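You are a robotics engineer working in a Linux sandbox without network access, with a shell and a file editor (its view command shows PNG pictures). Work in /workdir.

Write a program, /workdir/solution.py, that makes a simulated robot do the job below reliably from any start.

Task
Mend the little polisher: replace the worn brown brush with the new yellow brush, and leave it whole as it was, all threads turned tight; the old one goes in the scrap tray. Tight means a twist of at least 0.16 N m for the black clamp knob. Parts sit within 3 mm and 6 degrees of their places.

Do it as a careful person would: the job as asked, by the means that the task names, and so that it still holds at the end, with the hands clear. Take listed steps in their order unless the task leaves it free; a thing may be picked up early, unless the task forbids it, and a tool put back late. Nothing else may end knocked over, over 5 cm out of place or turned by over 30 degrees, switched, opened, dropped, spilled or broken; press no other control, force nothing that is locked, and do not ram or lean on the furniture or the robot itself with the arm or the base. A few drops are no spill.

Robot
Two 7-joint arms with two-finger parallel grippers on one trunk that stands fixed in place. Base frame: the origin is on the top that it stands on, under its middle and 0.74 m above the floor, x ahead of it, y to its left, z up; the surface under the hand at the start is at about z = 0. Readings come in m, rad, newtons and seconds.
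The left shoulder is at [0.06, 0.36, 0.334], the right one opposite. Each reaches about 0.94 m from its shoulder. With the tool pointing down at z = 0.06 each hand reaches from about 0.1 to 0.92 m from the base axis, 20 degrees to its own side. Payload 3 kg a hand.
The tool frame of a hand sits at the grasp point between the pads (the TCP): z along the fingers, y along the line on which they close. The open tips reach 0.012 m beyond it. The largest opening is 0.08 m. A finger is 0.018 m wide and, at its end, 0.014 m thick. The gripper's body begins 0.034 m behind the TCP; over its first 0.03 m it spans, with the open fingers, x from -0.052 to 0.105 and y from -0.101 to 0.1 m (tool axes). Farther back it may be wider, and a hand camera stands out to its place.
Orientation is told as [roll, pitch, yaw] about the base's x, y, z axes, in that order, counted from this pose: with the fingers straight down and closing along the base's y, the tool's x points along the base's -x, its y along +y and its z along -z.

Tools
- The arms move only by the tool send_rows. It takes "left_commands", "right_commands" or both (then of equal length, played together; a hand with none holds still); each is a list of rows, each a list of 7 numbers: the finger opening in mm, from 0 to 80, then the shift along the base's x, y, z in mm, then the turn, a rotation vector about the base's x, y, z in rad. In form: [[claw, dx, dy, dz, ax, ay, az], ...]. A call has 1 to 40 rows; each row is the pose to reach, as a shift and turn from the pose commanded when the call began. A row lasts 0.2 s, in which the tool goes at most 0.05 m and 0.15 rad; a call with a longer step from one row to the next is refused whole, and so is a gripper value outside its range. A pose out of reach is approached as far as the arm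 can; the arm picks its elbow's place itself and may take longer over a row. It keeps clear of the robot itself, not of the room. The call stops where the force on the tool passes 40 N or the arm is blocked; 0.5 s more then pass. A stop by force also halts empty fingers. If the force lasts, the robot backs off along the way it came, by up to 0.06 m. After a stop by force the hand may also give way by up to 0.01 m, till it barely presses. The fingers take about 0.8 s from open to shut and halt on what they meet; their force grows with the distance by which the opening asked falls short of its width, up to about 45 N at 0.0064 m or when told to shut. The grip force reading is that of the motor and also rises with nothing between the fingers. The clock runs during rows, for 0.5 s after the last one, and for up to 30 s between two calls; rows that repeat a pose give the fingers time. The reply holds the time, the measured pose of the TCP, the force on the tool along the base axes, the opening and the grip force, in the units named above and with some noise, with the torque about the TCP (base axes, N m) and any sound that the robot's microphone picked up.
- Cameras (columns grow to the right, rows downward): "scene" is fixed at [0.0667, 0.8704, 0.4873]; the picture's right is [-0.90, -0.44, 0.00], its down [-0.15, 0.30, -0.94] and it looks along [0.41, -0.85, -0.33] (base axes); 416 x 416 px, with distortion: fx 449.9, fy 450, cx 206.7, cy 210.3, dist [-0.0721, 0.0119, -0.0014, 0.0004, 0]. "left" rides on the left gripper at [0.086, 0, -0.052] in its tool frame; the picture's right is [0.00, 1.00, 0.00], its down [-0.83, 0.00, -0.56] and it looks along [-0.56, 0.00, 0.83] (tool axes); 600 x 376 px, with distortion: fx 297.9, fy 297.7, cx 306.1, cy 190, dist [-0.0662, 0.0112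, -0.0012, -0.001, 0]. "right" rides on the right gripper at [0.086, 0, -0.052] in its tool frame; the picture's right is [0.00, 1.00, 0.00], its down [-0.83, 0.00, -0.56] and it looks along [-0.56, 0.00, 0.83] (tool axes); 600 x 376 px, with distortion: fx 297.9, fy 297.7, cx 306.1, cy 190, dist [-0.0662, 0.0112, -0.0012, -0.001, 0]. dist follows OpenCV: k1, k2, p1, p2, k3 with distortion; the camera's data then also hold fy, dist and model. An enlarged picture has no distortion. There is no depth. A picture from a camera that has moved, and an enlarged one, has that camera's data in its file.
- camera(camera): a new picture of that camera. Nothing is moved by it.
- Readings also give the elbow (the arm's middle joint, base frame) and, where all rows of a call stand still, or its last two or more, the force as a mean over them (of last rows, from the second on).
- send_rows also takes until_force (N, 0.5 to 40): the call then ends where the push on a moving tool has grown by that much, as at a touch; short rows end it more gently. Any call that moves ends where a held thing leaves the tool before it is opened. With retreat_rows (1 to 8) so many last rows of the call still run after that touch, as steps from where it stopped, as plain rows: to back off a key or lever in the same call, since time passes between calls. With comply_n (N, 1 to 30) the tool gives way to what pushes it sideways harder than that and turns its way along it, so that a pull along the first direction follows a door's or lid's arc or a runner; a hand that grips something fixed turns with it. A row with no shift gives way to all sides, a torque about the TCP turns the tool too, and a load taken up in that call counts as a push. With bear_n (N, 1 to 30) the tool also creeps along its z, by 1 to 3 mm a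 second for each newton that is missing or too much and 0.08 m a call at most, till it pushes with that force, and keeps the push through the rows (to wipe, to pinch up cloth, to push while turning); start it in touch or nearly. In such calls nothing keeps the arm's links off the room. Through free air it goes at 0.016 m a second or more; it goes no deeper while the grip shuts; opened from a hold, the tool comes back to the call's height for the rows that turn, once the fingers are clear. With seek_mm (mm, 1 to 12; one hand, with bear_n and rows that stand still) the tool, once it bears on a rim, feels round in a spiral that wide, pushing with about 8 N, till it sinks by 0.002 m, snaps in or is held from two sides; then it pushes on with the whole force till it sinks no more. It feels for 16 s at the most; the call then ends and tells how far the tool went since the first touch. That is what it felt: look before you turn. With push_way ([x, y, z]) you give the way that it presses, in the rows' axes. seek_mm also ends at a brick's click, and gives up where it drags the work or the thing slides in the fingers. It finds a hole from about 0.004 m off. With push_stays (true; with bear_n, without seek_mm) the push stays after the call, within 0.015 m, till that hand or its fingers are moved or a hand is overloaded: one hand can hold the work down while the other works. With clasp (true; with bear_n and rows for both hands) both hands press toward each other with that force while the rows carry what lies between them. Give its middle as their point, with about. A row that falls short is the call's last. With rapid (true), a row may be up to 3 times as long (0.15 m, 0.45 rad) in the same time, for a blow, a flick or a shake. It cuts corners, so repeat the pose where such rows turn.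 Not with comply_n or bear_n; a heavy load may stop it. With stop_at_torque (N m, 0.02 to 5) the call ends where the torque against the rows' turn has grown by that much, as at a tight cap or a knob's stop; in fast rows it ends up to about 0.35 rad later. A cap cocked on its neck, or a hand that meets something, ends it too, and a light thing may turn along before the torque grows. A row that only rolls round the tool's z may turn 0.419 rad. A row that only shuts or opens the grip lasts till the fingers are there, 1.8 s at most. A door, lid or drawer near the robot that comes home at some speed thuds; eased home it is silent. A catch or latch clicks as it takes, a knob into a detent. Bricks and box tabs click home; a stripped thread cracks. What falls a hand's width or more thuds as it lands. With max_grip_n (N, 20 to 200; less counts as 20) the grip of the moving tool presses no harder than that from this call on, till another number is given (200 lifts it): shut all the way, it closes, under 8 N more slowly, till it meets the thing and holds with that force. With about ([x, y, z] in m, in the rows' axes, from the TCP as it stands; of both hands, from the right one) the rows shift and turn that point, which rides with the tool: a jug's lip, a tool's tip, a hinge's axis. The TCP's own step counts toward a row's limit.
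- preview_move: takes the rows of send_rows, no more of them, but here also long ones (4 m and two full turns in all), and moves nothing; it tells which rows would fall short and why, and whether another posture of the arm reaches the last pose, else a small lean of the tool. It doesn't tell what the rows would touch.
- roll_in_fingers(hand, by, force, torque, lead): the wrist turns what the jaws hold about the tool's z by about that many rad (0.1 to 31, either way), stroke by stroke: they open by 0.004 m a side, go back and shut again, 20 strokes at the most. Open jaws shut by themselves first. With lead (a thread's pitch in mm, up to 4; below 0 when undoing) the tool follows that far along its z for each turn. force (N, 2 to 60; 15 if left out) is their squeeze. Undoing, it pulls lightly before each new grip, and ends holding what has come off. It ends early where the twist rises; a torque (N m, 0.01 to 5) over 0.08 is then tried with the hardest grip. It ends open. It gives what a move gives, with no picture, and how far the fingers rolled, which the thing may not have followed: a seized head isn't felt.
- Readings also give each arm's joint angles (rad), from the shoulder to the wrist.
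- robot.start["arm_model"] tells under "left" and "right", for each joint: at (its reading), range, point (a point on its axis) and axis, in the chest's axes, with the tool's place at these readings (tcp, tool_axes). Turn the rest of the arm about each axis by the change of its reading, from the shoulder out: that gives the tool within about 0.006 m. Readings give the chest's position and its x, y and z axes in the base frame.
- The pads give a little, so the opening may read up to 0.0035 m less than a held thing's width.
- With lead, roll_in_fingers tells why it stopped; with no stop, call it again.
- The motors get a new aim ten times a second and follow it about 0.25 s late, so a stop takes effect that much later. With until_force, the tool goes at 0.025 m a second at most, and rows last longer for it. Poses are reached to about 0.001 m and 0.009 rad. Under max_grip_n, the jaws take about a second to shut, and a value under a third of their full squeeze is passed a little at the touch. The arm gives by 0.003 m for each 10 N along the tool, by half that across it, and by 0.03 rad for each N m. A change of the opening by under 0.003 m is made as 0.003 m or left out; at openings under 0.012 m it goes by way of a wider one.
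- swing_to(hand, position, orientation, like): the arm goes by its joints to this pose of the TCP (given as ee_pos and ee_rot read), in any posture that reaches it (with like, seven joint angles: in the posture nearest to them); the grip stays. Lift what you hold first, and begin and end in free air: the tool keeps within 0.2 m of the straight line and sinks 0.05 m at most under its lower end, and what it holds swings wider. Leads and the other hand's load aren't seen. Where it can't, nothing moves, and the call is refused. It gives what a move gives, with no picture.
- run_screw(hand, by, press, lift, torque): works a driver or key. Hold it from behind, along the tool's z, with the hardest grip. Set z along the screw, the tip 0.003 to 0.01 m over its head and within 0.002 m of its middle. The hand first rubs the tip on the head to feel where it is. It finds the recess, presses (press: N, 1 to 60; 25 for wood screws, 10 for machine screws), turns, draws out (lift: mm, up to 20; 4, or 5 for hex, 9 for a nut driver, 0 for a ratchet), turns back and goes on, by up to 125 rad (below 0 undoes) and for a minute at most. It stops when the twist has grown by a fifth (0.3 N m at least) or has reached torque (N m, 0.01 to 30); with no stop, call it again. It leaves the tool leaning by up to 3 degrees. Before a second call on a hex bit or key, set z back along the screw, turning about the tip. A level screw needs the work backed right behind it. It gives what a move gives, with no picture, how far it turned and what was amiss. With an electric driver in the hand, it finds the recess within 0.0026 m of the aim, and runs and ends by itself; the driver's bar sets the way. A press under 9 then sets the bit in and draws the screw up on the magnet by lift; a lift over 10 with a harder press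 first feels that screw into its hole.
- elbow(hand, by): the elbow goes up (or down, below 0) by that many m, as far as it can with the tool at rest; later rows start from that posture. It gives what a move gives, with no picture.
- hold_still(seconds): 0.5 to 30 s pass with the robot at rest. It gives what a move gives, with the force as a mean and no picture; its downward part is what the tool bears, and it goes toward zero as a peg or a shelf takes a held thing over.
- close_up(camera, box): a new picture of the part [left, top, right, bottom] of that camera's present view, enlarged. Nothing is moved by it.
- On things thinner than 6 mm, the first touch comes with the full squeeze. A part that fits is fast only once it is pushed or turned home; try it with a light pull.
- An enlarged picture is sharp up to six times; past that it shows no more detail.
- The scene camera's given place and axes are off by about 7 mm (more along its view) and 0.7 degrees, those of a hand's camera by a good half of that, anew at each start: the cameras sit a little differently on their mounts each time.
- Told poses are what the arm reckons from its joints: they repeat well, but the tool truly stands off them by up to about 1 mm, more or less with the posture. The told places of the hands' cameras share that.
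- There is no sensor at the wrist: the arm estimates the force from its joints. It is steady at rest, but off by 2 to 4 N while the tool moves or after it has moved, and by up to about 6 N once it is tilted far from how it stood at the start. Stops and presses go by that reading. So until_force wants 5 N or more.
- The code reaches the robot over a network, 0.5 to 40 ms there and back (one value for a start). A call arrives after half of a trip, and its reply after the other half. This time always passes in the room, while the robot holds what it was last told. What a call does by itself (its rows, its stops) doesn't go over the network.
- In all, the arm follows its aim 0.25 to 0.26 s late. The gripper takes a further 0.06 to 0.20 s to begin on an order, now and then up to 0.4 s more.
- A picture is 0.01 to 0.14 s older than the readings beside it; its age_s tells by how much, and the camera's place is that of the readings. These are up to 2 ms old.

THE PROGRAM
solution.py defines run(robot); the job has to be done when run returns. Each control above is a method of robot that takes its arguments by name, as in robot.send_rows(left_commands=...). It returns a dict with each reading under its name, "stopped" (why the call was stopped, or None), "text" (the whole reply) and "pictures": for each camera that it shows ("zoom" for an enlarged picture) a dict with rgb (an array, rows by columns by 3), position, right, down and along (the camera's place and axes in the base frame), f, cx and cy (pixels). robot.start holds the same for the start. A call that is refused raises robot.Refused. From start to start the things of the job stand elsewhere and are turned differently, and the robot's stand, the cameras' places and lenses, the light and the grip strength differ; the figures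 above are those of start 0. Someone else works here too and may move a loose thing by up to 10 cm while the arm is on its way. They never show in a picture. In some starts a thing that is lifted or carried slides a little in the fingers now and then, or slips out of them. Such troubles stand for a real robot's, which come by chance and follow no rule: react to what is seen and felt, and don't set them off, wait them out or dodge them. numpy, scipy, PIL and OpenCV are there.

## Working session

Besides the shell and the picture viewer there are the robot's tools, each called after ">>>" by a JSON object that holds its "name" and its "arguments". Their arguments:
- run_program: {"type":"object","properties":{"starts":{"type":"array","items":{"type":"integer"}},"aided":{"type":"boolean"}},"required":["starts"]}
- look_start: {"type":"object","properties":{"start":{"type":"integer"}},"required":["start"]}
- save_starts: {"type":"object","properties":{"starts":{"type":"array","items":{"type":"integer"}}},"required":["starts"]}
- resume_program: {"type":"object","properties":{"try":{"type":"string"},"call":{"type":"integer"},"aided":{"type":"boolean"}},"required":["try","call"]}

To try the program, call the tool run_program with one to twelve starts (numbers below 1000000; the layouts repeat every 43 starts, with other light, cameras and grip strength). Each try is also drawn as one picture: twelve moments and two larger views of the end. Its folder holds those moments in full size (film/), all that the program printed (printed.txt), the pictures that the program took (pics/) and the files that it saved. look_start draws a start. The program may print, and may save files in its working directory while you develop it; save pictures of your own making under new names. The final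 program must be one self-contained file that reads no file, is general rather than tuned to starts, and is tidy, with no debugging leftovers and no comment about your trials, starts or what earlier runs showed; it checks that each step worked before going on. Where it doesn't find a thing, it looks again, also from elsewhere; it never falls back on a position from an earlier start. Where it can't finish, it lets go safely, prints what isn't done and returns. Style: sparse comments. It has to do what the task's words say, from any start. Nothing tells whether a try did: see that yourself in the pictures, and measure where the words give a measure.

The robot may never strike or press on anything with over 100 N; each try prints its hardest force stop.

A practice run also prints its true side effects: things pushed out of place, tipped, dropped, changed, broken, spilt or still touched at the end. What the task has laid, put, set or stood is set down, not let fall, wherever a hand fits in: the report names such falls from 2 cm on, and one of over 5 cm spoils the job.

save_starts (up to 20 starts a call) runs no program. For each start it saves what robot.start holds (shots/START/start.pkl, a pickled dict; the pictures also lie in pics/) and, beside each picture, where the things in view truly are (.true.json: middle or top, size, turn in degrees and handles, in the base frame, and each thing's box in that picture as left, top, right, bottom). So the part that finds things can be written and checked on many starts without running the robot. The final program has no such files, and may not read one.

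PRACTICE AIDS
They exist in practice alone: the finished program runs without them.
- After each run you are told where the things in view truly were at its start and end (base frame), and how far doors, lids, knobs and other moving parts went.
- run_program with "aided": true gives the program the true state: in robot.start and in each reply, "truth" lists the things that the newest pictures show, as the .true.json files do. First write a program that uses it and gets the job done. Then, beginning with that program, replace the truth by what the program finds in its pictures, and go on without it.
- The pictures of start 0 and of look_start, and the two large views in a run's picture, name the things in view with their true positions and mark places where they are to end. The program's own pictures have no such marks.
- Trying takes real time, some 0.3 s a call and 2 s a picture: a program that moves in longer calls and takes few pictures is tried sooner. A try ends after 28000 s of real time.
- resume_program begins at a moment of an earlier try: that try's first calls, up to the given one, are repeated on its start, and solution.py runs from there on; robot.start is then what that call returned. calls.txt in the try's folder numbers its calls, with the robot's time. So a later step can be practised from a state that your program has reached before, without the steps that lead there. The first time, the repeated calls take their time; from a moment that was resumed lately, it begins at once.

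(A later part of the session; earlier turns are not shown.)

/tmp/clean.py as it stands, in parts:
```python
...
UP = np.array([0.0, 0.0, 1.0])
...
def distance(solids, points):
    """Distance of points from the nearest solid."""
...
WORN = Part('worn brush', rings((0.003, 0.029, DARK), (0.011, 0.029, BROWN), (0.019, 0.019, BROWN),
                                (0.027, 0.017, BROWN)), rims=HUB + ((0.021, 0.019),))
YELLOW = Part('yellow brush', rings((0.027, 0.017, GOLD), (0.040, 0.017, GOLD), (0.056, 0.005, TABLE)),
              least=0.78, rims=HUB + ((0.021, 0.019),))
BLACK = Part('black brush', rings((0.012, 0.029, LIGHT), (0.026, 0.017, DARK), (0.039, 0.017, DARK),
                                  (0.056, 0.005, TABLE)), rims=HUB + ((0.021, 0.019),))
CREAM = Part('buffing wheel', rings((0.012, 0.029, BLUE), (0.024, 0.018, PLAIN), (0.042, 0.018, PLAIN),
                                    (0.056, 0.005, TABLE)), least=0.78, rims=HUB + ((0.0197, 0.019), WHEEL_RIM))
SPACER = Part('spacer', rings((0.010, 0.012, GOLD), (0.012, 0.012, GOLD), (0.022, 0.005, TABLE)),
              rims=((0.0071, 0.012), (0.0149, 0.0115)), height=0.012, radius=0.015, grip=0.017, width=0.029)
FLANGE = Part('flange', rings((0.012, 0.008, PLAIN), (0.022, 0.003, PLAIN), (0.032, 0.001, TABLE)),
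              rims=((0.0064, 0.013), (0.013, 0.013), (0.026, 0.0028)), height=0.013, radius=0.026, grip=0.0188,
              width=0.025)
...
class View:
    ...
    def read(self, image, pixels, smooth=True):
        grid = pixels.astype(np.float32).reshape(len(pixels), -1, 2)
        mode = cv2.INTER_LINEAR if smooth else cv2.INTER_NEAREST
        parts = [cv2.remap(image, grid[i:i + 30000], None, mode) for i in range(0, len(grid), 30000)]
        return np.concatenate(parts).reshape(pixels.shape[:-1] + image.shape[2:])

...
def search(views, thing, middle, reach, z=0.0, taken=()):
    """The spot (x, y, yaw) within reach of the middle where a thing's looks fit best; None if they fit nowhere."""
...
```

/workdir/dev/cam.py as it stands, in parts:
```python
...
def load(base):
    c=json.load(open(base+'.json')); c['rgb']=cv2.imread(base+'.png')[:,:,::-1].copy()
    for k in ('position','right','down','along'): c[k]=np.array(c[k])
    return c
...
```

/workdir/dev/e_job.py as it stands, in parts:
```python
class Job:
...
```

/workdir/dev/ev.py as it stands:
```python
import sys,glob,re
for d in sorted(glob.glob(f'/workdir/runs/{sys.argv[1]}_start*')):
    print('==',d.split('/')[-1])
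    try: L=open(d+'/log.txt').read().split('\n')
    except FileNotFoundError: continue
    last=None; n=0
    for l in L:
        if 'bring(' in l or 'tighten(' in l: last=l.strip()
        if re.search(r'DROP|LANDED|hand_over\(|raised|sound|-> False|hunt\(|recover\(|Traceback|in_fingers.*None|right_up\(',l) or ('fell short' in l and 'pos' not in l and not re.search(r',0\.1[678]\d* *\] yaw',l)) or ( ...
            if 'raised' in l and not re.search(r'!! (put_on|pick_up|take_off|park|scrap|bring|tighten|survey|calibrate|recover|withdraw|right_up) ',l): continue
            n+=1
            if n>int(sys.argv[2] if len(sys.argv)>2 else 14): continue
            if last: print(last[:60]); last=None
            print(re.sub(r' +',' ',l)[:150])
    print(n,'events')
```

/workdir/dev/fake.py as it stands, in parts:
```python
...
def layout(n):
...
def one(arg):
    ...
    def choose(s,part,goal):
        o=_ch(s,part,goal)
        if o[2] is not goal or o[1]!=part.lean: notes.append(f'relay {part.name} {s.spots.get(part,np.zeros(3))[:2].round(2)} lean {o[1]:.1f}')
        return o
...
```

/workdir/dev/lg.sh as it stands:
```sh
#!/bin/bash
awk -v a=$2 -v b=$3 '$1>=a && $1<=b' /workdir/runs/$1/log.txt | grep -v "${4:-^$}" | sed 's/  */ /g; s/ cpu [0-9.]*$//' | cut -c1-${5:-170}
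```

View /tmp/m.png

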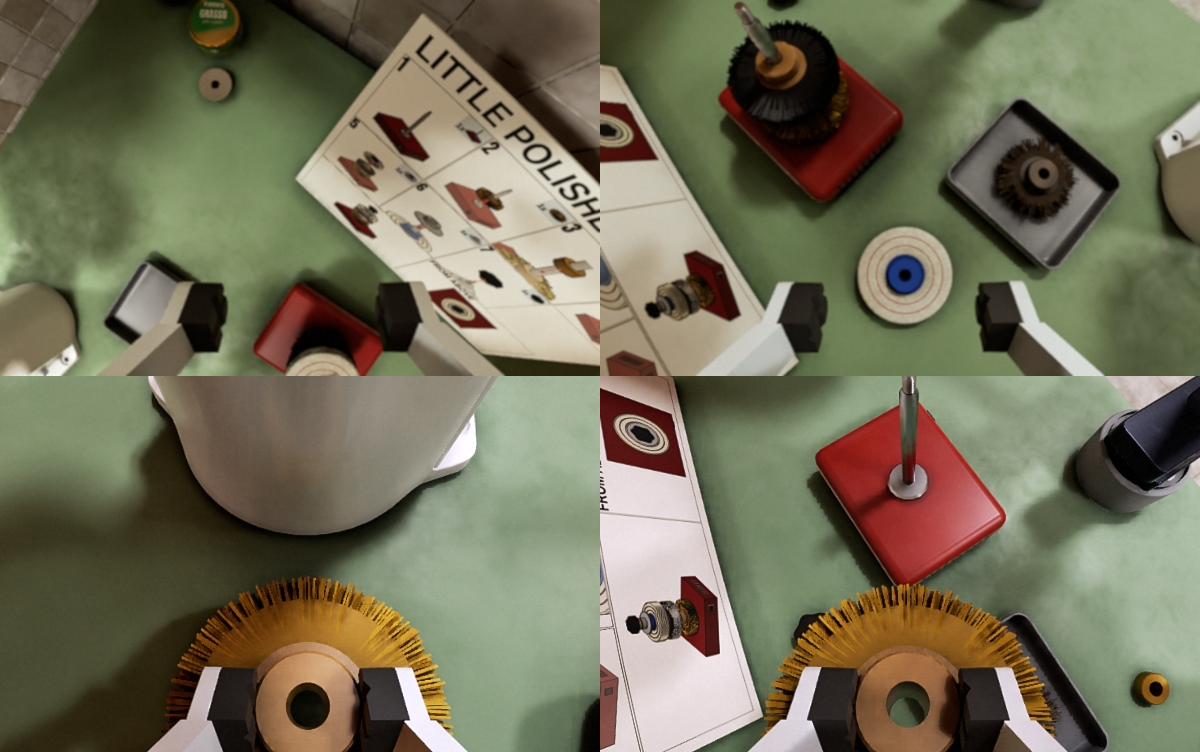

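```bash
cd /workdir && awk '$1>=409 && $1<=470' runs/041_start8606/q.txt | sed 's/  */ /g; s/plan.*off/off/' | cut -c1-150; dev/lg.sh 041_start8606 422 470 "fit(\|raised" 130| head -24; echo; for f in runs/0{30,33,35,41}_start*/q.txt; do python3 - $f <<'EOF'
import sys,re,numpy as np
q=np.array([[float(x) for x in re.search(r' q \[(.*?)\]',l).group(1).split()] for l in open(sys.argv[1])])
print(sys.argv[1].split('/')[1][9:],f'{np.abs(q[:,2]).max():.1f}',end='; ')
EOF
done
```

```text
409.3 #232 send_ right [ 0.13 -0.6 0.22] yaw -1.20 q [-2.86 1.72 1.75 2.48 -0.8 2.26 1.15] elbow [-0.22 -0.53 0.3 ] off 0.48
410.8 #233 send_ right [ 0.13 -0.6 0.36] yaw -1.20 q [-2.82 1.45 2.04 2.33 -0.43 2.28 1.14] elbow [-0.21 -0.53 0.41] off 0.41
411.8 #234 elbow right [ 0.13 -0.6 0.36] yaw -1.20 q [-2.85 1.4 2.03 2.34 -0.43 2.26 1.09] elbow [-0.21 -0.52 0.43] off 0.40
412.7 #236 send_ right [ 0.13 -0.6 0.36] yaw -1.20 q [-2.85 1.4 2.03 2.34 -0.42 2.26 1.09] elbow [-0.21 -0.52 0.42] off 0.40
414.5 #237 send_ right [ 0.13 -0.6 0.21] yaw -1.20 q [-2.86 1.72 1.72 2.48 -0.83 2.25 1.14] elbow [-0.22 -0.53 0.3 ] off 0.48
416.2 #238 send_ right [ 0.13 -0.6 0.36] yaw -1.20 q [-2.81 1.45 2.03 2.33 -0.43 2.28 1.15] elbow [-0.21 -0.53 0.41] off 0.42
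417.1 #239 elbow right [ 0.13 -0.6 0.36] yaw -1.20 q [-2.85 1.37 2.03 2.34 -0.42 2.25 1.07] elbow [-0.21 -0.52 0.43] off 0.39
418.7 #241 send_ right [ 0.12 -0.59 0.42] yaw -1.30 q [-2.86 1.37 2.13 2.26 -0.27 2.29 1.22] elbow [-0.21 -0.51 0.44] off 0.39
419.6 #242 send_ right [ 0.12 -0.59 0.42] yaw -1.30 q [-2.86 1.37 2.13 2.26 -0.27 2.29 1.22] elbow [-0.21 -0.51 0.44] off 0.39
420.8 #243 elbow right [ 0.12 -0.59 0.42] yaw -1.30 q [-2.86 1.37 2.13 2.26 -0.27 2.29 1.22] elbow [-0.21 -0.51 0.44] off 0.39
422.3 #244 send_ right [ 0.13 -0.6 0.34] yaw -1.49 q [-2.86 1.72 2.01 2.39 -0.47 2.23 1.51] elbow [-0.22 -0.52 0.32] off 0.48
423.1 #245 send_ right [ 0.13 -0.6 0.36] yaw -1.49 q [-2.86 1.66 2.04 2.36 -0.42 2.23 1.5 ] elbow [-0.22 -0.52 0.34] off 0.47
423.9 #246 elbow right [ 0.13 -0.6 0.36] yaw -1.49 q [-2.86 1.66 2.04 2.36 -0.42 2.23 1.5 ] elbow [-0.22 -0.52 0.34] off 0.47
425.1 #248 send_ right [ 0.13 -0.6 0.36] yaw -1.57 q [-2.86 1.72 2.05 2.37 -0.43 2.21 1.58] elbow [-0.22 -0.52 0.32] off 0.48
425.8 #249 send_ right [ 0.13 -0.6 0.36] yaw -1.56 q [-2.86 1.72 2.05 2.37 -0.43 2.21 1.58] elbow [-0.22 -0.52 0.32] off 0.48
426.7 #250 elbow right [ 0.13 -0.6 0.36] yaw -1.56 q [-2.86 1.72 2.05 2.37 -0.43 2.21 1.58] elbow [-0.22 -0.52 0.32] off 0.48
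428.2 #252 send_ right [ 0.12 -0.59 0.42] yaw -1.30 q [-2.76 1.51 2.15 2.25 -0.29 2.33 1.39] elbow [-0.21 -0.54 0.4 ] off 0.43
429.2 #253 send_ right [ 0.12 -0.59 0.42] yaw -1.30 q [-2.76 1.52 2.15 2.25 -0.29 2.33 1.39] elbow [-0.21 -0.54 0.4 ] off 0.43
430.5 #254 elbow right [ 0.12 -0.59 0.42] yaw -1.30 q [-2.85 1.38 2.14 2.26 -0.28 2.29 1.24] elbow [-0.21 -0.51 0.44] off 0.40
433.4 #255 send_ right [ 0.15 -0.58 0.17] yaw -1.20 q [-2.86 1.72 1.61 2.56 -0.9 2.15 1.17] elbow [-0.22 -0.53 0.29] off 0.49
435.4 #256 send_ right [ 0.15 -0.58 0.36] yaw -1.20 q [-2.79 1.45 2.04 2.39 -0.39 2.21 1.21] elbow [-0.2 -0.54 0.41] off 0.42
436.4 #257 elbow right [ 0.15 -0.58 0.36] yaw -1.20 q [-2.85 1.34 2.05 2.4 -0.37 2.17 1.1 ] elbow [-0.2 -0.52 0.44] off 0.38
437.5 #259 send_ right [ 0.15 -0.58 0.36] yaw -1.20 q [-2.84 1.37 2.05 2.4 -0.37 2.18 1.13] elbow [-0.21 -0.52 0.44] off 0.39
439.5 #260 send_ right [ 0.15 -0.58 0.17] yaw -1.20 q [-2.86 1.72 1.61 2.56 -0.91 2.15 1.17] elbow [-0.22 -0.53 0.29] off 0.49
441.4 #261 send_ right [ 0.15 -0.58 0.36] yaw -1.20 q [-2.79 1.44 2.04 2.39 -0.39 2.21 1.21] elbow [-0.2 -0.54 0.41] off 0.41
442.4 #262 elbow right [ 0.15 -0.58 0.36] yaw -1.20 q [-2.85 1.33 2.05 2.4 -0.37 2.17 1.1 ] elbow [-0.2 -0.52 0.44] off 0.38
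443.9 #264 send_ right [ 0.12 -0.59 0.42] yaw -1.30 q [-2.86 1.37 2.14 2.26 -0.27 2.28 1.23] elbow [-0.21 -0.51 0.44] off 0.40
444.9 #265 send_ right [ 0.12 -0.59 0.42] yaw -1.30 q [-2.86 1.37 2.13 2.26 -0.27 2.28 1.22] elbow [-0.21 -0.51 0.44] off 0.39
446.0 #266 elbow right [ 0.12 -0.59 0.42] yaw -1.30 q [-2.86 1.37 2.13 2.26 -0.27 2.28 1.22] elbow [-0.21 -0.51 0.44] off 0.39
449.9 #267 send_ right [ 0.12 -0.6 0.07] yaw -0.60 q [-2.68 1.36 1.38 2.6 -1.24 1.98 0.54] elbow [-0.18 -0.57 0.38] off 0.40
451.6 #268 send_ right [ 0.13 -0.6 0.06] yaw -0.60 q [-2.65 1.36 1.33 2.58 -1.28 1.95 0.53] elbow [-0.18 -0.58 0.38] off 0.40
452.9 #269 send_ right [ 0.13 -0.6 0.05] yaw -0.60 q [-2.65 1.36 1.32 2.58 -1.28 1.94 0.53] elbow [-0.18 -0.58 0.38] off 0.40
454.1 #270 send_ right [ 0.12 -0.6 0.05] yaw -0.60 q [-2.65 1.35 1.31 2.58 -1.28 1.94 0.53] elbow [-0.18 -0.58 0.38] off 0.40
455.9 #271 send_ right [ 0.12 -0.6 0.22] yaw -0.60 q [-2.77 1.28 1.8 2.58 -0.87 2.15 0.51] elbow [-0.19 -0.54 0.44] off 0.38
457.4 #272 elbow right [ 0.12 -0.6 0.22] yaw -0.60 q [-2.86 1. 1.84 2.61 -0.8 1.95 0.34] elbow [-0.16 -0.51 0.52] off 0.30
461.1 #273 send_ right [ 0.3 -0.53 0.07] yaw -0.60 q [-1.95 0.92 1.22 2.45 -0.75 1.45 0.65] elbow [ 0.03 -0.64 0.5 ] off 0.27
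462.8 #274 send_ right [ 0.3 -0.53 0.04] yaw -0.60 q [-1.88 0.96 1.12 2.43 -0.8 1.41 0.66] elbow [ 0.05 -0.65 0.49] off 0.27
465.0 #275 send_ right [ 0.3 -0.53 0.03] yaw -0.60 q [-1.87 0.98 1.09 2.42 -0.83 1.4 0.67] elbow [ 0.05 -0.65 0.48] off 0.28
466.0 #276 send_ right [ 0.3 -0.53 0.03] yaw -0.60 q [-1.86 0.98 1.09 2.42 -0.83 1.4 0.67] elbow [ 0.05 -0.65 0.48] off 0.28
467.4 #277 send_ right [ 0.3 -0.53 0.03] yaw -0.60 q [-1.86 0.98 1.09 2.42 -0.83 1.4 0.67] elbow [ 0.05 -0.65 0.48] off 0.28
468.5 #278 send_ right [ 0.3 -0.53 0.07] yaw -0.60 q [-1.94 0.92 1.22 2.45 -0.75 1.44 0.65] elbow [ 0.03 -0.64 0.5 ] off 0.27
 422.3 #244 [fell short right at [ 0.1264,-0.5965, 0.3398] yaw -1.49 wanted [ 0.125 ,-0.6 , 0.0738] rot 0.31 q [-2.855, 1.723, 2.0
 423.9 #247 [swing_to right pos=[ 0.1255,-0.5966, 0.3602] F=[-0.9,-1.3,-1.4] w=0.0300 stop=refused: it found no way there; nothing
 425.1 #248 [fell short right at [ 0.1267,-0.5975, 0.3606] yaw -1.57 wanted [ 0.125,-0.6 , 0.36 ] rot 0.23 q [-2.857, 1.724, 2.051
 425.1 #248 vault(right,[ 0.125 ,-0.6 , 0.0738],-1.8000,0.7854) -> fell short
 426.7 #251 [swing_to right pos=[ 0.1267,-0.5975, 0.3606] F=[-0.1,-1.9,-0.6] w=0.0300 stop=refused: it found no way there; nothing
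 429.2 #253 vault(right,[ 0.124 ,-0.5914, 0.42 ],-1.3000,0.7854) -> None
 429.2 #253 park(right)
 429.2 #253 parking(right,yellow brush) -> ([ 0.15 ,-0.575, 0. ],-1.2000)
 429.2 #253 set_down(right,[ 0.15 ,-0.575, 0. ],0.0000,-1.2000)
 429.2 #253 travel(right,[ 0.15 ,-0.575 , 0.0738],-1.2000,0.7854)
 433.4 #255 [fell short right at [ 0.1516,-0.5761, 0.1723] yaw -1.20 wanted [ 0.15 ,-0.575 , 0.0738] rot 0.00 q [-2.857, 1.723, 1.
 436.4 #258 [swing_to right pos=[ 0.1513,-0.5759, 0.3595] F=[-0.6,-1.3,-1.3] w=0.0300 stop=refused: it found no way there; nothing
 439.5 #260 [fell short right at [ 0.1522,-0.5758, 0.1694] yaw -1.20 wanted [ 0.15 ,-0.575 , 0.0738] rot 0.01 q [-2.857, 1.724, 1.
 439.5 #260 vault(right,[ 0.15 ,-0.575 , 0.0738],-1.2000,0.7854) -> fell short
 442.4 #263 [swing_to right pos=[ 0.1519,-0.5758, 0.3599] F=[-0.8,-0.7,-1. ] w=0.0300 stop=refused: it found no way there; nothing
 444.9 #265 vault(right,[ 0.124 ,-0.5914, 0.42 ],-1.3000,0.7854) -> None
 444.9 #265 park(right)
 444.9 #265 parking(right,yellow brush) -> ([ 0.125,-0.6 , 0. ],-0.6000)
 444.9 #265 set_down(right,[ 0.125,-0.6 , 0. ],0.0000,-0.6000)
 444.9 #265 travel(right,[ 0.125 ,-0.6 , 0.0738],-0.6000,0.7854)
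 451.6 #268 [send_rows right pos=[ 0.1254,-0.6006, 0.0571] F=[-1.9,-0.5,-0.2] w=0.0300 stop=stopped in row 5 (right hand): the for
 452.9 #269 [send_rows right pos=[ 0.1253,-0.6013, 0.0545] F=[-1.6,-0.5,-1.1] w=0.0300 stop=stopped in row 4 (right hand): the for
 454.1 #270 [send_rows right pos=[ 0.1249,-0.6005, 0.0526] F=[-0.5,-0.7,-1.1] w=0.0300 stop=stopped in row 3 (right hand): the for
 454.1 #270 touch(right,0.0288) -> 0.0526

200 2.6; 201 1.8; 202 2.7; 203 2.6; 204 2.3; 205 1.6; 206 2.7; 207 1.5; 208 2.0; 209 2.6; 210 1.2; 211 2.4; 202 2.7; 211 2.6; 313 2.5; 314 2.7; 315 1.4; 316 2.1; 317 2.6; 318 2.4; 319 2.6; 320 2.0; 322 2.5; 323 2.0; 4301 2.6; 4308 2.4; 4301 2.8; 4308 2.4; 8606 2.5; 8609 1.9; 8610 2.6; 8623 1.2; 8624 2.5; 8625 1.4; 8626 1.8; 8630 2.6; 8635 1.9; 8642 2.8; 
```

```bash
cd /workdir && grep -c "refused" runs/0{30,33,35,41}_start*/log.txt | grep -v ":0" | sed 's/runs.//; s/.log.txt//' | tr '\n' ' '; echo; for f in runs/0{30,33,41}_start*/log.txt; do grep -m1 "find(worn brush" $f | sed 's/.*err_mm=//; s/ cpu.*//'; done | tr -d '\n' | sed 's/  */ /g'; echo; python3 - <<'EOF'
import glob,json,collections
S=collections.defaultdict(set)
for f in glob.glob('/workdir/shots/*/pics/*.true.json'):
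    d=json.load(open(f))
    for t in (d if isinstance(d,list) else d.get('things',d)):
        if any(w in t['name'] for w in ('tin','can','box')) or not any(w in t['name'] for w in ('brush','polisher','wheel','flange','knob','tray','spacer')):
            S[t['name'],tuple(t.get('size',()))].add(tuple(t.get('centre',t.get('top'))[:2]))
for k,v in S.items(): print(k,sorted(v))
EOF
cat > dev/reach.py <<'EOF'
import sys; sys.argv=['x']
exec(open('/workdir/dev/fake.py').read().split("def one(")[0])
def grid(n):
    class R: pass
    r=R(); r.start=pickle.load(open(f'/workdir/shots/{n}/start.pkl','rb')); job=Job(r); job.spots.update(layout(n)); job.floors[YELLOW]=0.0; job.stack=[WORN,SPACER,BLACK,CREAM]
    job.activate=lambda a:None
    for a in job.arms: a.calibrated=a.resting=True
    rows=[]
    for x in np.arange(0.72,-0.16,-0.04):
        s=''
        for y in np.arange(0.72,-0.73,-0.04):
            p=np.array([x,y,0.0])
            solids=[so for so in job.solids(job.arms[0],FLANGE) if so.top!=0.21 and so.top!=0.75]
            if distance(solids,p+0.005*UP)<0.024: s+='#'; continue
            job.spots[FLANGE]=p; job.floors[FLANGE]=0.0
            try: job.choose(FLANGE,None); s+='.'
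            except Trouble: s+='X'
        rows.append(f'{x:5.2f} '+s)
    return rows
if __name__=='__main__':
    with mp.Pool(2) as P: G=P.map(grid,[26,6])
    for a,b in zip(*G): print(a,' ',b[6:])
EOF
nproc; timeout 560 python3 dev/reach.py
```

```text
030_start204:1 030_start205:2 033_start313:3 041_start8606:9 041_start8623:1 041_start8635:1 041_start8642:1 
[0.5 3. ][-0. -0.8][-0.6 0. ][-0. -1.1][ 0. -0.7][1.2 1. ][-0.4 0.4][-0.4 -1.1][ 0.3 -0.4][-0.6 -0.8][1.9 0.7][ 0.3 -1.3][-0.4 0.1][ 0.2 -0.3][ 1.5 -1.5][-0. -0.][ 0.8 -0.1][0.8 0.4][0. 0.6][ 0.4 -0.6][-0.4 0.2][0.5 0.2][ 0.6 -0.8][ 0.2 -0.4][-0.8 0.4][-0.1 -0.2][ 2.3 -2.2][-1. -0.6][0.5 0.1][0.8 1.6][ 0. -0.2][-1.4 0. ][-1.2 -1.2][-0.4 -0.4][-0.6 -0.6][ 0.5 -0.7]
('waterproofing spray can', (0.052, 0.051, 0.19)) [(0.66, 0.48), (0.71, 0.43), (0.71, 0.48), (0.71, 0.53), (0.71, 0.63)]
('shoelace box', (0.045, 0.02, 0.1)) [(0.6, -0.68), (0.65, -0.63), (0.65, -0.53), (0.7, -0.68), (0.7, -0.58), (0.7, -0.48)]
('leather grease tin', (0.08, 0.078, 0.036)) [(0.64, 0.37), (0.69, 0.32), (0.69, 0.37), (0.69, 0.42)]
2
 0.72 XXXXXXXXXXXXXXX############XXXXXXXXXX   XXXXXXXXXXXXXXXXXX#############XXXXXX
 0.68 XXXXXXXXXXXXXXX############XXXXXXXXXX   XXXXXXXXXXXXXXXXXX#############XXXXXX
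 0.64 XXXXXXXXXXXXXXX############XXXXXXXXXX   XXXXXXXXXXXXXXXXXX############XXXXXXX
 0.60 XXXXXXXXXXXXXXX############XXXXXXXXXX   XXXXXXXXXXXXXXXXXX############XXXXXXX
 0.56 .........X....X############X.........   .........X.......X############X......
 0.52 ..............#############..........   .................X############.......
 0.48 ...............############..........   .................#############.......
 0.44 .....................#####...........   .................############X.......
 0.40 .................#####...............   ......................#######........
 0.36 .................#####...###.........   ...........................##........
 0.32 .................#####...###.........   .............#####...................
 0.28 ...........#####.#####...###.........   .............###########.............
 0.24 ...........#####.#####...............   .............###########.###.........
 0.20 ...........#####.....................   .............###########.###.........
 0.16 ........XXX#####..........XXX........   ........XXX.......######.###X........
 0.12 .......X###XX............X###X.......   .......X###X...........X.X###X.......
 0.08 ......#######....###....#######......   ......#######....###XX..#######......
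 0.04 ......#######....###....#######......   ......#######....###....#######......
-0.00 ......#######...X###X...#######......   ......#######...X###X...#######......
-0.04 ......#######....###....#######......   ......#######....###....#######......
-0.08 ......#######....###....#######......   ......#######....###....#######......
-0.12 .........X.................X.........   .........X.................X.........
```

```bash
cd /workdir && for r in 030_start204 030_start205 041_start8623 041_start8635 041_start8642; do for n in $(grep "refused" runs/$r/log.txt | grep -o "#[0-9]*" | tr -d '#'); do echo "== $r $n $(grep -A1 "#$n .*refused" runs/$r/log.txt | tail -1 | sed 's/  */ /g' | cut -c1-90)"; awk -v n=$n '{k=substr($2,2)+0} k>=n-1 && k<=n+2' runs/$r/q.txt | sed 's/  */ /g; s/elbow \[.*off/off/' | cut -c1-130; done; done; python3 dev/ev.py 041 0 | tr '\n' ' '
```

```text
== 030_start204 218  397.2 #219 [fell short left at [ 0.1922,-0.2282, 0.3593] yaw 0.01 wanted [ 0.2047,-0.265 
395.4 #217 send_ left [ 0.17 -0.17 0.36] yaw 0.27 q [0.85 0.03 0.27 2.05 0.78 1.34 1.09] off 0.00
397.2 #219 send_ left [ 0.19 -0.23 0.36] yaw 0.01 q [0.88 0.35 0.29 1.62 0.61 1.54 1.04] off 0.02
397.9 #220 send_ left [ 0.19 -0.23 0.36] yaw 0.01 q [0.88 0.34 0.29 1.63 0.62 1.54 1.05] off 0.02
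== 030_start205 154  260.3 #155 [fell short right at [0.298 ,0.1909,0.36 ] yaw 3.06 wanted [0.125,0.15 ,0.36 ]
257.6 #153 send_ right [0.32 0.19 0.36] yaw -2.90 q [ 1.06 0.01 0.2 2.12 -0.99 0.81 -1.48] off 0.00
260.3 #155 send_ right [0.3 0.19 0.36] yaw 3.06 q [ 1.11 0.1 0.25 1.98 -0.91 1.14 -1.26] off 0.01
261.0 #156 send_ right [0.3 0.19 0.36] yaw 3.07 q [ 1.11 0.1 0.25 1.98 -0.91 1.14 -1.26] off 0.01
== 030_start205 175  306.9 #176 [fell short right at [0.2924,0.1859,0.3598] yaw 3.07 wanted [0.15 ,0.125,0.36 
304.5 #174 send_ right [0.32 0.19 0.36] yaw -2.90 q [-0.2 0.35 1.59 2.09 -1.29 1.08 -1.36] off 0.10
306.9 #176 send_ right [0.29 0.19 0.36] yaw 3.07 q [ 0.12 0.33 1.38 1.98 -1.16 1.36 -1.15] off 0.09
307.6 #177 send_ right [0.29 0.19 0.36] yaw 3.07 q [ 0.12 0.33 1.38 1.98 -1.16 1.36 -1.15] off 0.09
== 041_start8623 357  622.1 #358 [fell short left at [ 0.1783,-0.2046, 0.3597] yaw -1.55 wanted [ 0.1818,-0.229
620.7 #356 send_ left [ 0.17 -0.15 0.36] yaw -1.56 q [ 0.24 -0.21 1.05 2.11 0.2 1.15 -0.36] off 0.05
622.1 #358 send_ left [ 0.18 -0.2 0.36] yaw -1.55 q [ 0.25 0.17 1.17 1.91 -0.17 1.17 -0.06] off 0.04
622.9 #359 send_ left [ 0.18 -0.2 0.36] yaw -1.55 q [ 0.25 0.16 1.17 1.91 -0.17 1.17 -0.06] off 0.04
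== 041_start8635 277  486.3 #279 vault(left,[ 0.2974,-0.0866, 0.22 ],-2.9217,0.7854) -> None cpu 0.1
478.9 #276 elbow left [ 0.27 -0.18 0.36] yaw -1.49 q [ 1.01 0.73 0.45 0.98 -0.39 2.27 -0.14] off 0.03
484.6 #278 send_ left [ 0.3 -0.09 0.36] yaw -2.92 q [-0.14 1.04 1.92 2.2 -1.55 2.05 -0.92] off 0.29
486.3 #279 send_ left [ 0.3 -0.09 0.22] yaw -2.92 q [-0.09 1.12 1.64 2.32 -1.71 1.92 -0.75] off 0.31
== 041_start8642 220  376.2 #222 vault(right,[0.3065,0.0562,0.22 ],1.0361,0.7854) -> None cpu 0.0
370.6 #219 send_ right [ 0.06 -0.2 0.36] yaw 1.28 q [-0.96 0.92 2.5 2.66 -0.06 1.98 0.64] off 0.19
374.5 #221 send_ right [0.31 0.06 0.36] yaw 1.04 q [-1.22 -0.58 2. 1.56 0.29 2.09 -0.36] off 0.11
376.2 #222 send_ right [0.31 0.06 0.22] yaw 1.04 q [-1.24 -0.73 2.09 1.74 0.41 1.82 -0.39] off 0.14
== 041_start4301 2 events == 041_start4308 3 events == 041_start8606 44 events == 041_start8609 8 events == 041_start8610 2 events == 041_start8623 9 events == 041_start8624 1 events == 041_start8625 11 events == 041_start8626 17 events == 041_start8630 6 events == 041_start8635 1 events == 041_start8642 4 events 
```

```bash
cd /workdir; ls; ls dev; cat dev/build.sh; cat dev/a_head.py
```

```text
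dev
pics
runs
shots
solution.py
start0
tab.py
a_head.py
b_kin.py
bak1
build.sh
c_see.py
cam.py
check.py
d_arm.py
debug.py
drop.py
e1.py
e10.py
e2.py
e3.py
e4.py
e5.py
e6.py
e7.py
e8.py
e9.py
e_job.py
ev.py
exp_lib.py
fake.py
kin.py
lg.sh
lib.py
model0.py
mont.py
off.py
reach.py
restore.py
sub.py
t1.py
x1.py
x2.py
x3.py
x4.py
x5.py
x6.py
x7.py
x8.py
x9.py
#!/bin/bash
cd /workdir
cat dev/a_head.py dev/b_kin.py dev/c_see.py dev/d_arm.py dev/e_job.py $@ > solution.py
python3 -c "import ast;ast.parse(open('/workdir/solution.py').read())"
"""Replace the worn brush of the little polisher.

The parts come off the spindle one by one and wait on the table, the worn brush goes in the tray,
and the stack is built up again on the new brush. All places are measured with the hands' cameras.
"""
from collections import namedtuple
from contextlib import suppress
from dataclasses import dataclass, replace

import cv2
import numpy as np
from scipy import ndimage, optimize
from scipy.spatial.transform import Rotation as Rot

UP = np.array([0.0, 0.0, 1.0])
TOOL_DOWN = np.diag([-1.0, 1.0, -1.0])
# At this lean the spindle passes between the palm and the hand's camera.
LEAN = np.pi / 4
# Heights of the TCP that clear the spindle, and everything on the table.
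TRAVEL, HIGH = 0.22, 0.36
MEETING = np.array([0.36, 0.0, HIGH])

SPINDLE_TOP = 0.170
KNOB_ON_TIP = 0.166
COLLAR_TOP = 0.046
BASE_TOP = 0.040
TRAY_FLOOR = 0.004
# About how high a wheel lies that has fallen on the tray, the polisher or another part.
PERCH = 0.02
BORE = 0.0064
PITCH = 0.00125
# The knob needs 0.16 N m; the rest covers the error of the arm's reading.
TWIST = 0.35

TABLE, RED, NOT_RED, GOLD, BLUE, PLAIN, BROWN, DARK, LIGHT = range(9)

# An upright box with rounded corners, whose faces along x may lean inward.
Solid = namedtuple('Solid', 'x y yaw half_x half_y round top bottom taper', defaults=[-1.0, 0.0])

# The robot's mast, the things along the back of the table, and the walls.
FIXTURES = (Solid(0, 0, 0, 0, 0, 0.03, 2.0), Solid(0, 0, 0, 0, 0, 0.05, 0.06), Solid(0, 0, 0, 0.075, 0.027, 0, 0.13),
            Solid(1.6, 0, 0, 1.0, 2.0, 0, 0.21), Solid(1.76, 0, 0, 1.0, 2.0, 0, 2.0),
            Solid(0, 1.88, 0, 2.0, 1.0, 0, 2.0), Solid(0, -1.88, 0, 2.0, 1.0, 0, 2.0))

# Balls round the gripper and the wrist: x, y, z in the tool frame, and the radius.
HAND_BALLS = np.array(
    [[0, y, -0.004, 0.013] for y in (-0.034, 0.034)]
    + [[0, y, z, 0.024] for y in (-0.082, -0.04, 0, 0.04, 0.082) for z in (-0.056, -0.088)]
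    + [[0.094, 0, -0.066, 0.026], [-0.041, 0, -0.055, 0.02], [-0.041, 0, -0.075, 0.02]]
    + [[0, 0, z, 0.052] for z in (-0.14, -0.19, -0.24)])


class Trouble(Exception):
    """The job can't go on."""


class Again(Trouble):
    """The step has to be planned anew."""


class Slip(Trouble):
    """The part has left the fingers of the arm that is given with this."""


def wrap(angle):
    return (angle + np.pi) % (2 * np.pi) - np.pi


def heading(yaw):
    return np.stack(np.broadcast_arrays(np.cos(yaw), np.sin(yaw), 0.0), -1)


def at(xy, z):
    return np.array([xy[0], xy[1], z])


def apart(a, b):
    return np.hypot(a[0] - b[0], a[1] - b[1])


def stance(yaw, lean=0.0):
    """Tool axes with the wrist leaning toward yaw and the camera on top."""
    angles = np.stack(np.broadcast_arrays(0.0, lean, yaw), -1)
    return Rot.from_euler('xyz', angles).as_matrix() @ TOOL_DOWN


def turn_between(a, b):
    return Rot.from_matrix(a @ b.T).magnitude()


def span(half, step):
    return step * np.arange(-int(half / step), int(half / step) + 1)


def lattice(*axes):
    return np.stack(np.meshgrid(*axes, indexing='ij'), -1).reshape(-1, len(axes))


def circle(radius, z, count):
    return radius * heading(np.linspace(0, 2 * np.pi, count, endpoint=False)) + z * UP


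def frame(half_x, half_y, z):
    shares = np.linspace(-0.85, 0.85, 5)
    return np.r_[lattice(half_x * shares, [-half_y, half_y], [z]), lattice([-half_x, half_x], half_y * shares, [z])]


def board(rises, sides):
    """Points on the leaflet's sloping face, from the middle of its front edge."""
    return lattice(rises, sides) @ np.array([[0.5, 0, 0.866], [0, 1, 0]])


def pattern(*groups):
    """Points with the colour expected at each, from groups of (points, colour)."""
    return (np.concatenate([points for points, _ in groups]),
            np.concatenate([np.full(len(points), 1 << colour, np.uint16) for points, colour in groups]))


def rings(*faces):
    return pattern(*((circle(radius, z, 16), colour) for radius, z, colour in faces))


def post(xy, radius, top):
    return Solid(xy[0], xy[1], 0.0, 0.0, 0.0, radius, top)


def distance(solids, points):
    """Distance of points from the nearest solid."""
    nearest = np.full(points.shape[:-1], 1.0)
    for s in solids:
        dx, dy = points[..., 0] - s.x, points[..., 1] - s.y
        u = np.abs(dx * np.cos(s.yaw) + dy * np.sin(s.yaw)) - s.half_x
        u = (u + s.taper * points[..., 2]) / np.hypot(1, s.taper)
        v = np.abs(dy * np.cos(s.yaw) - dx * np.sin(s.yaw)) - s.half_y
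        side = np.hypot(np.maximum(u, 0), np.maximum(v, 0)) + np.minimum(np.maximum(u, v), 0) - s.round
        above = np.maximum(points[..., 2] - s.top, s.bottom - points[..., 2])
        outside = np.hypot(np.maximum(side, 0), np.maximum(above, 0))
        nearest = np.minimum(nearest, outside + np.minimum(np.maximum(side, above), 0))
    return nearest


@dataclass(eq=False)
class Thing:
    name: str
    looks: tuple = ()
    yaws: tuple = (0.0,)
    least: float = 0.85  # share of its looks that has to match
    shown: float = 0.75  # share that has to be in view


@dataclass(eq=False)
class Part(Thing):
    rims: tuple = ()  # circles: radius, height over the foot
    height: float = 0.029
    radius: float = 0.047
    grip: float = 0.0338  # height of the TCP over the foot
    width: float = 0.030  # as the fingers read it
    lean: float = LEAN
    lobe: float = 0.0


BASE = Thing('polisher', pattern((frame(0.078, 0.058, BASE_TOP), RED), (frame(0.071, 0.051, BASE_TOP), RED),
                                 (frame(0.094, 0.074, 0.025), NOT_RED), (frame(0.104, 0.084, 0.025), TABLE)),
             tuple(span(1.5, 0.31)), least=0.65)
HALF_HIDDEN_BASE = replace(BASE, least=0.57, shown=0.5)
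TRAY = Thing('scrap tray', pattern((frame(0.069, 0.059, 0.016), PLAIN), (frame(0.05, 0.04, 0.01), PLAIN),
                                   (frame(0.083, 0.073, 0.012), TABLE), (frame(0.093, 0.083, 0.012), TABLE)),
             tuple(span(1.5, 0.35)))
LEAFLET = Thing('leaflet', pattern((board([0.008, 0.02], span(0.2, 0.049)), PLAIN),
                                   (board([0.02, 0.04, 0.06], [-0.2, 0.2]), PLAIN),
                                   (lattice([-0.008, -0.02], span(0.2, 0.049), [0.0]), TABLE),
                                   (board([0.005, 0.02, 0.035], [-0.222, 0.222]), TABLE)),
                tuple(span(0.65, 0.1)), least=0.88, shown=0.5)

HUB = ((BORE, 0.029), (0.015, 0.029), (0.016, 0.028))
WHEEL_RIM = (0.0469, 0.018)
WORN = Part('worn brush', rings((0.003, 0.029, DARK), (0.011, 0.029, BROWN), (0.019, 0.019, BROWN),
                                (0.027, 0.017, BROWN)), rims=HUB + ((0.021, 0.019),))
YELLOW = Part('yellow brush', rings((0.027, 0.017, GOLD), (0.040, 0.017, GOLD), (0.056, 0.005, TABLE)),
              least=0.78, rims=HUB + ((0.021, 0.019),))
BLACK = Part('black brush', rings((0.012, 0.029, LIGHT), (0.026, 0.017, DARK), (0.039, 0.017, DARK),
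                                  (0.056, 0.005, TABLE)), rims=HUB + ((0.021, 0.019),))
CREAM = Part('buffing wheel', rings((0.012, 0.029, BLUE), (0.024, 0.018, PLAIN), (0.042, 0.018, PLAIN),
                                    (0.056, 0.005, TABLE)), least=0.78, rims=HUB + ((0.0197, 0.019), WHEEL_RIM))
SPACER = Part('spacer', rings((0.010, 0.012, GOLD), (0.012, 0.012, GOLD), (0.022, 0.005, TABLE)),
              rims=((0.0071, 0.012), (0.0149, 0.0115)), height=0.012, radius=0.015, grip=0.017, width=0.029)
FLANGE = Part('flange', rings((0.012, 0.008, PLAIN), (0.022, 0.003, PLAIN), (0.032, 0.001, TABLE)),
              rims=((0.0064, 0.013), (0.013, 0.013), (0.026, 0.0028)), height=0.013, radius=0.026, grip=0.0188,
              width=0.025)
KNOB = Part('knob', rings((0.006, 0.013, PLAIN), (0.014, 0.013, PLAIN), (0.026, 0.013, TABLE)),
            rims=((0.0185, 0.0185), (0.0185, 0.007)), height=0.020, radius=0.020, grip=0.014, width=0.0375,
            lean=0.0, lobe=0.0013)
# What shows of the bare spindle's foot, and of the wheel under the knob.
COLLAR = Part('collar', rims=((0.0178, 0.0), (0.0198, -0.003)), grip=0.0)
WHEEL = Part('wheel', rims=(WHEEL_RIM,), grip=0.0)

OVER_THE_BRUSH = (SPACER, BLACK, CREAM, FLANGE, KNOB)


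def on_edge(part, colour):
    hoop = circle(0.75 * part.radius, 0, 12)[:, ::-1] + part.radius * UP
    around = frame(part.height / 2 + 0.011, part.radius + 0.007, part.radius)
    return replace(part, looks=pattern((hoop, colour), (around, TABLE)), yaws=tuple(span(1.5, 0.3)), rims=(),
                   grip=part.radius)


def without_table(part):
    points, bits = part.looks
    return replace(part, looks=(points[bits != 1 << TABLE], bits[bits != 1 << TABLE]), least=0.85)


PERCHED = {part: without_table(part) for part in (WORN, YELLOW, BLACK, CREAM)}

# How else a part may lie after a fall: upside down, or on its edge with its axis along the yaw.
TUMBLED = {
    SPACER: (on_edge(SPACER, GOLD),),
    FLANGE: (replace(FLANGE, rims=((BORE, 0.013), (0.026, 0.013)), grip=0.0145, width=0.05),),
    KNOB: (replace(KNOB, looks=rings((0.0075, 0.02, GOLD), (0.015, 0.013, PLAIN), (0.026, 0.007, TABLE)),
                   rims=((0.004, 0.02), (0.0105, 0.02)), lobe=0.0), on_edge(KNOB, PLAIN)),
}
```

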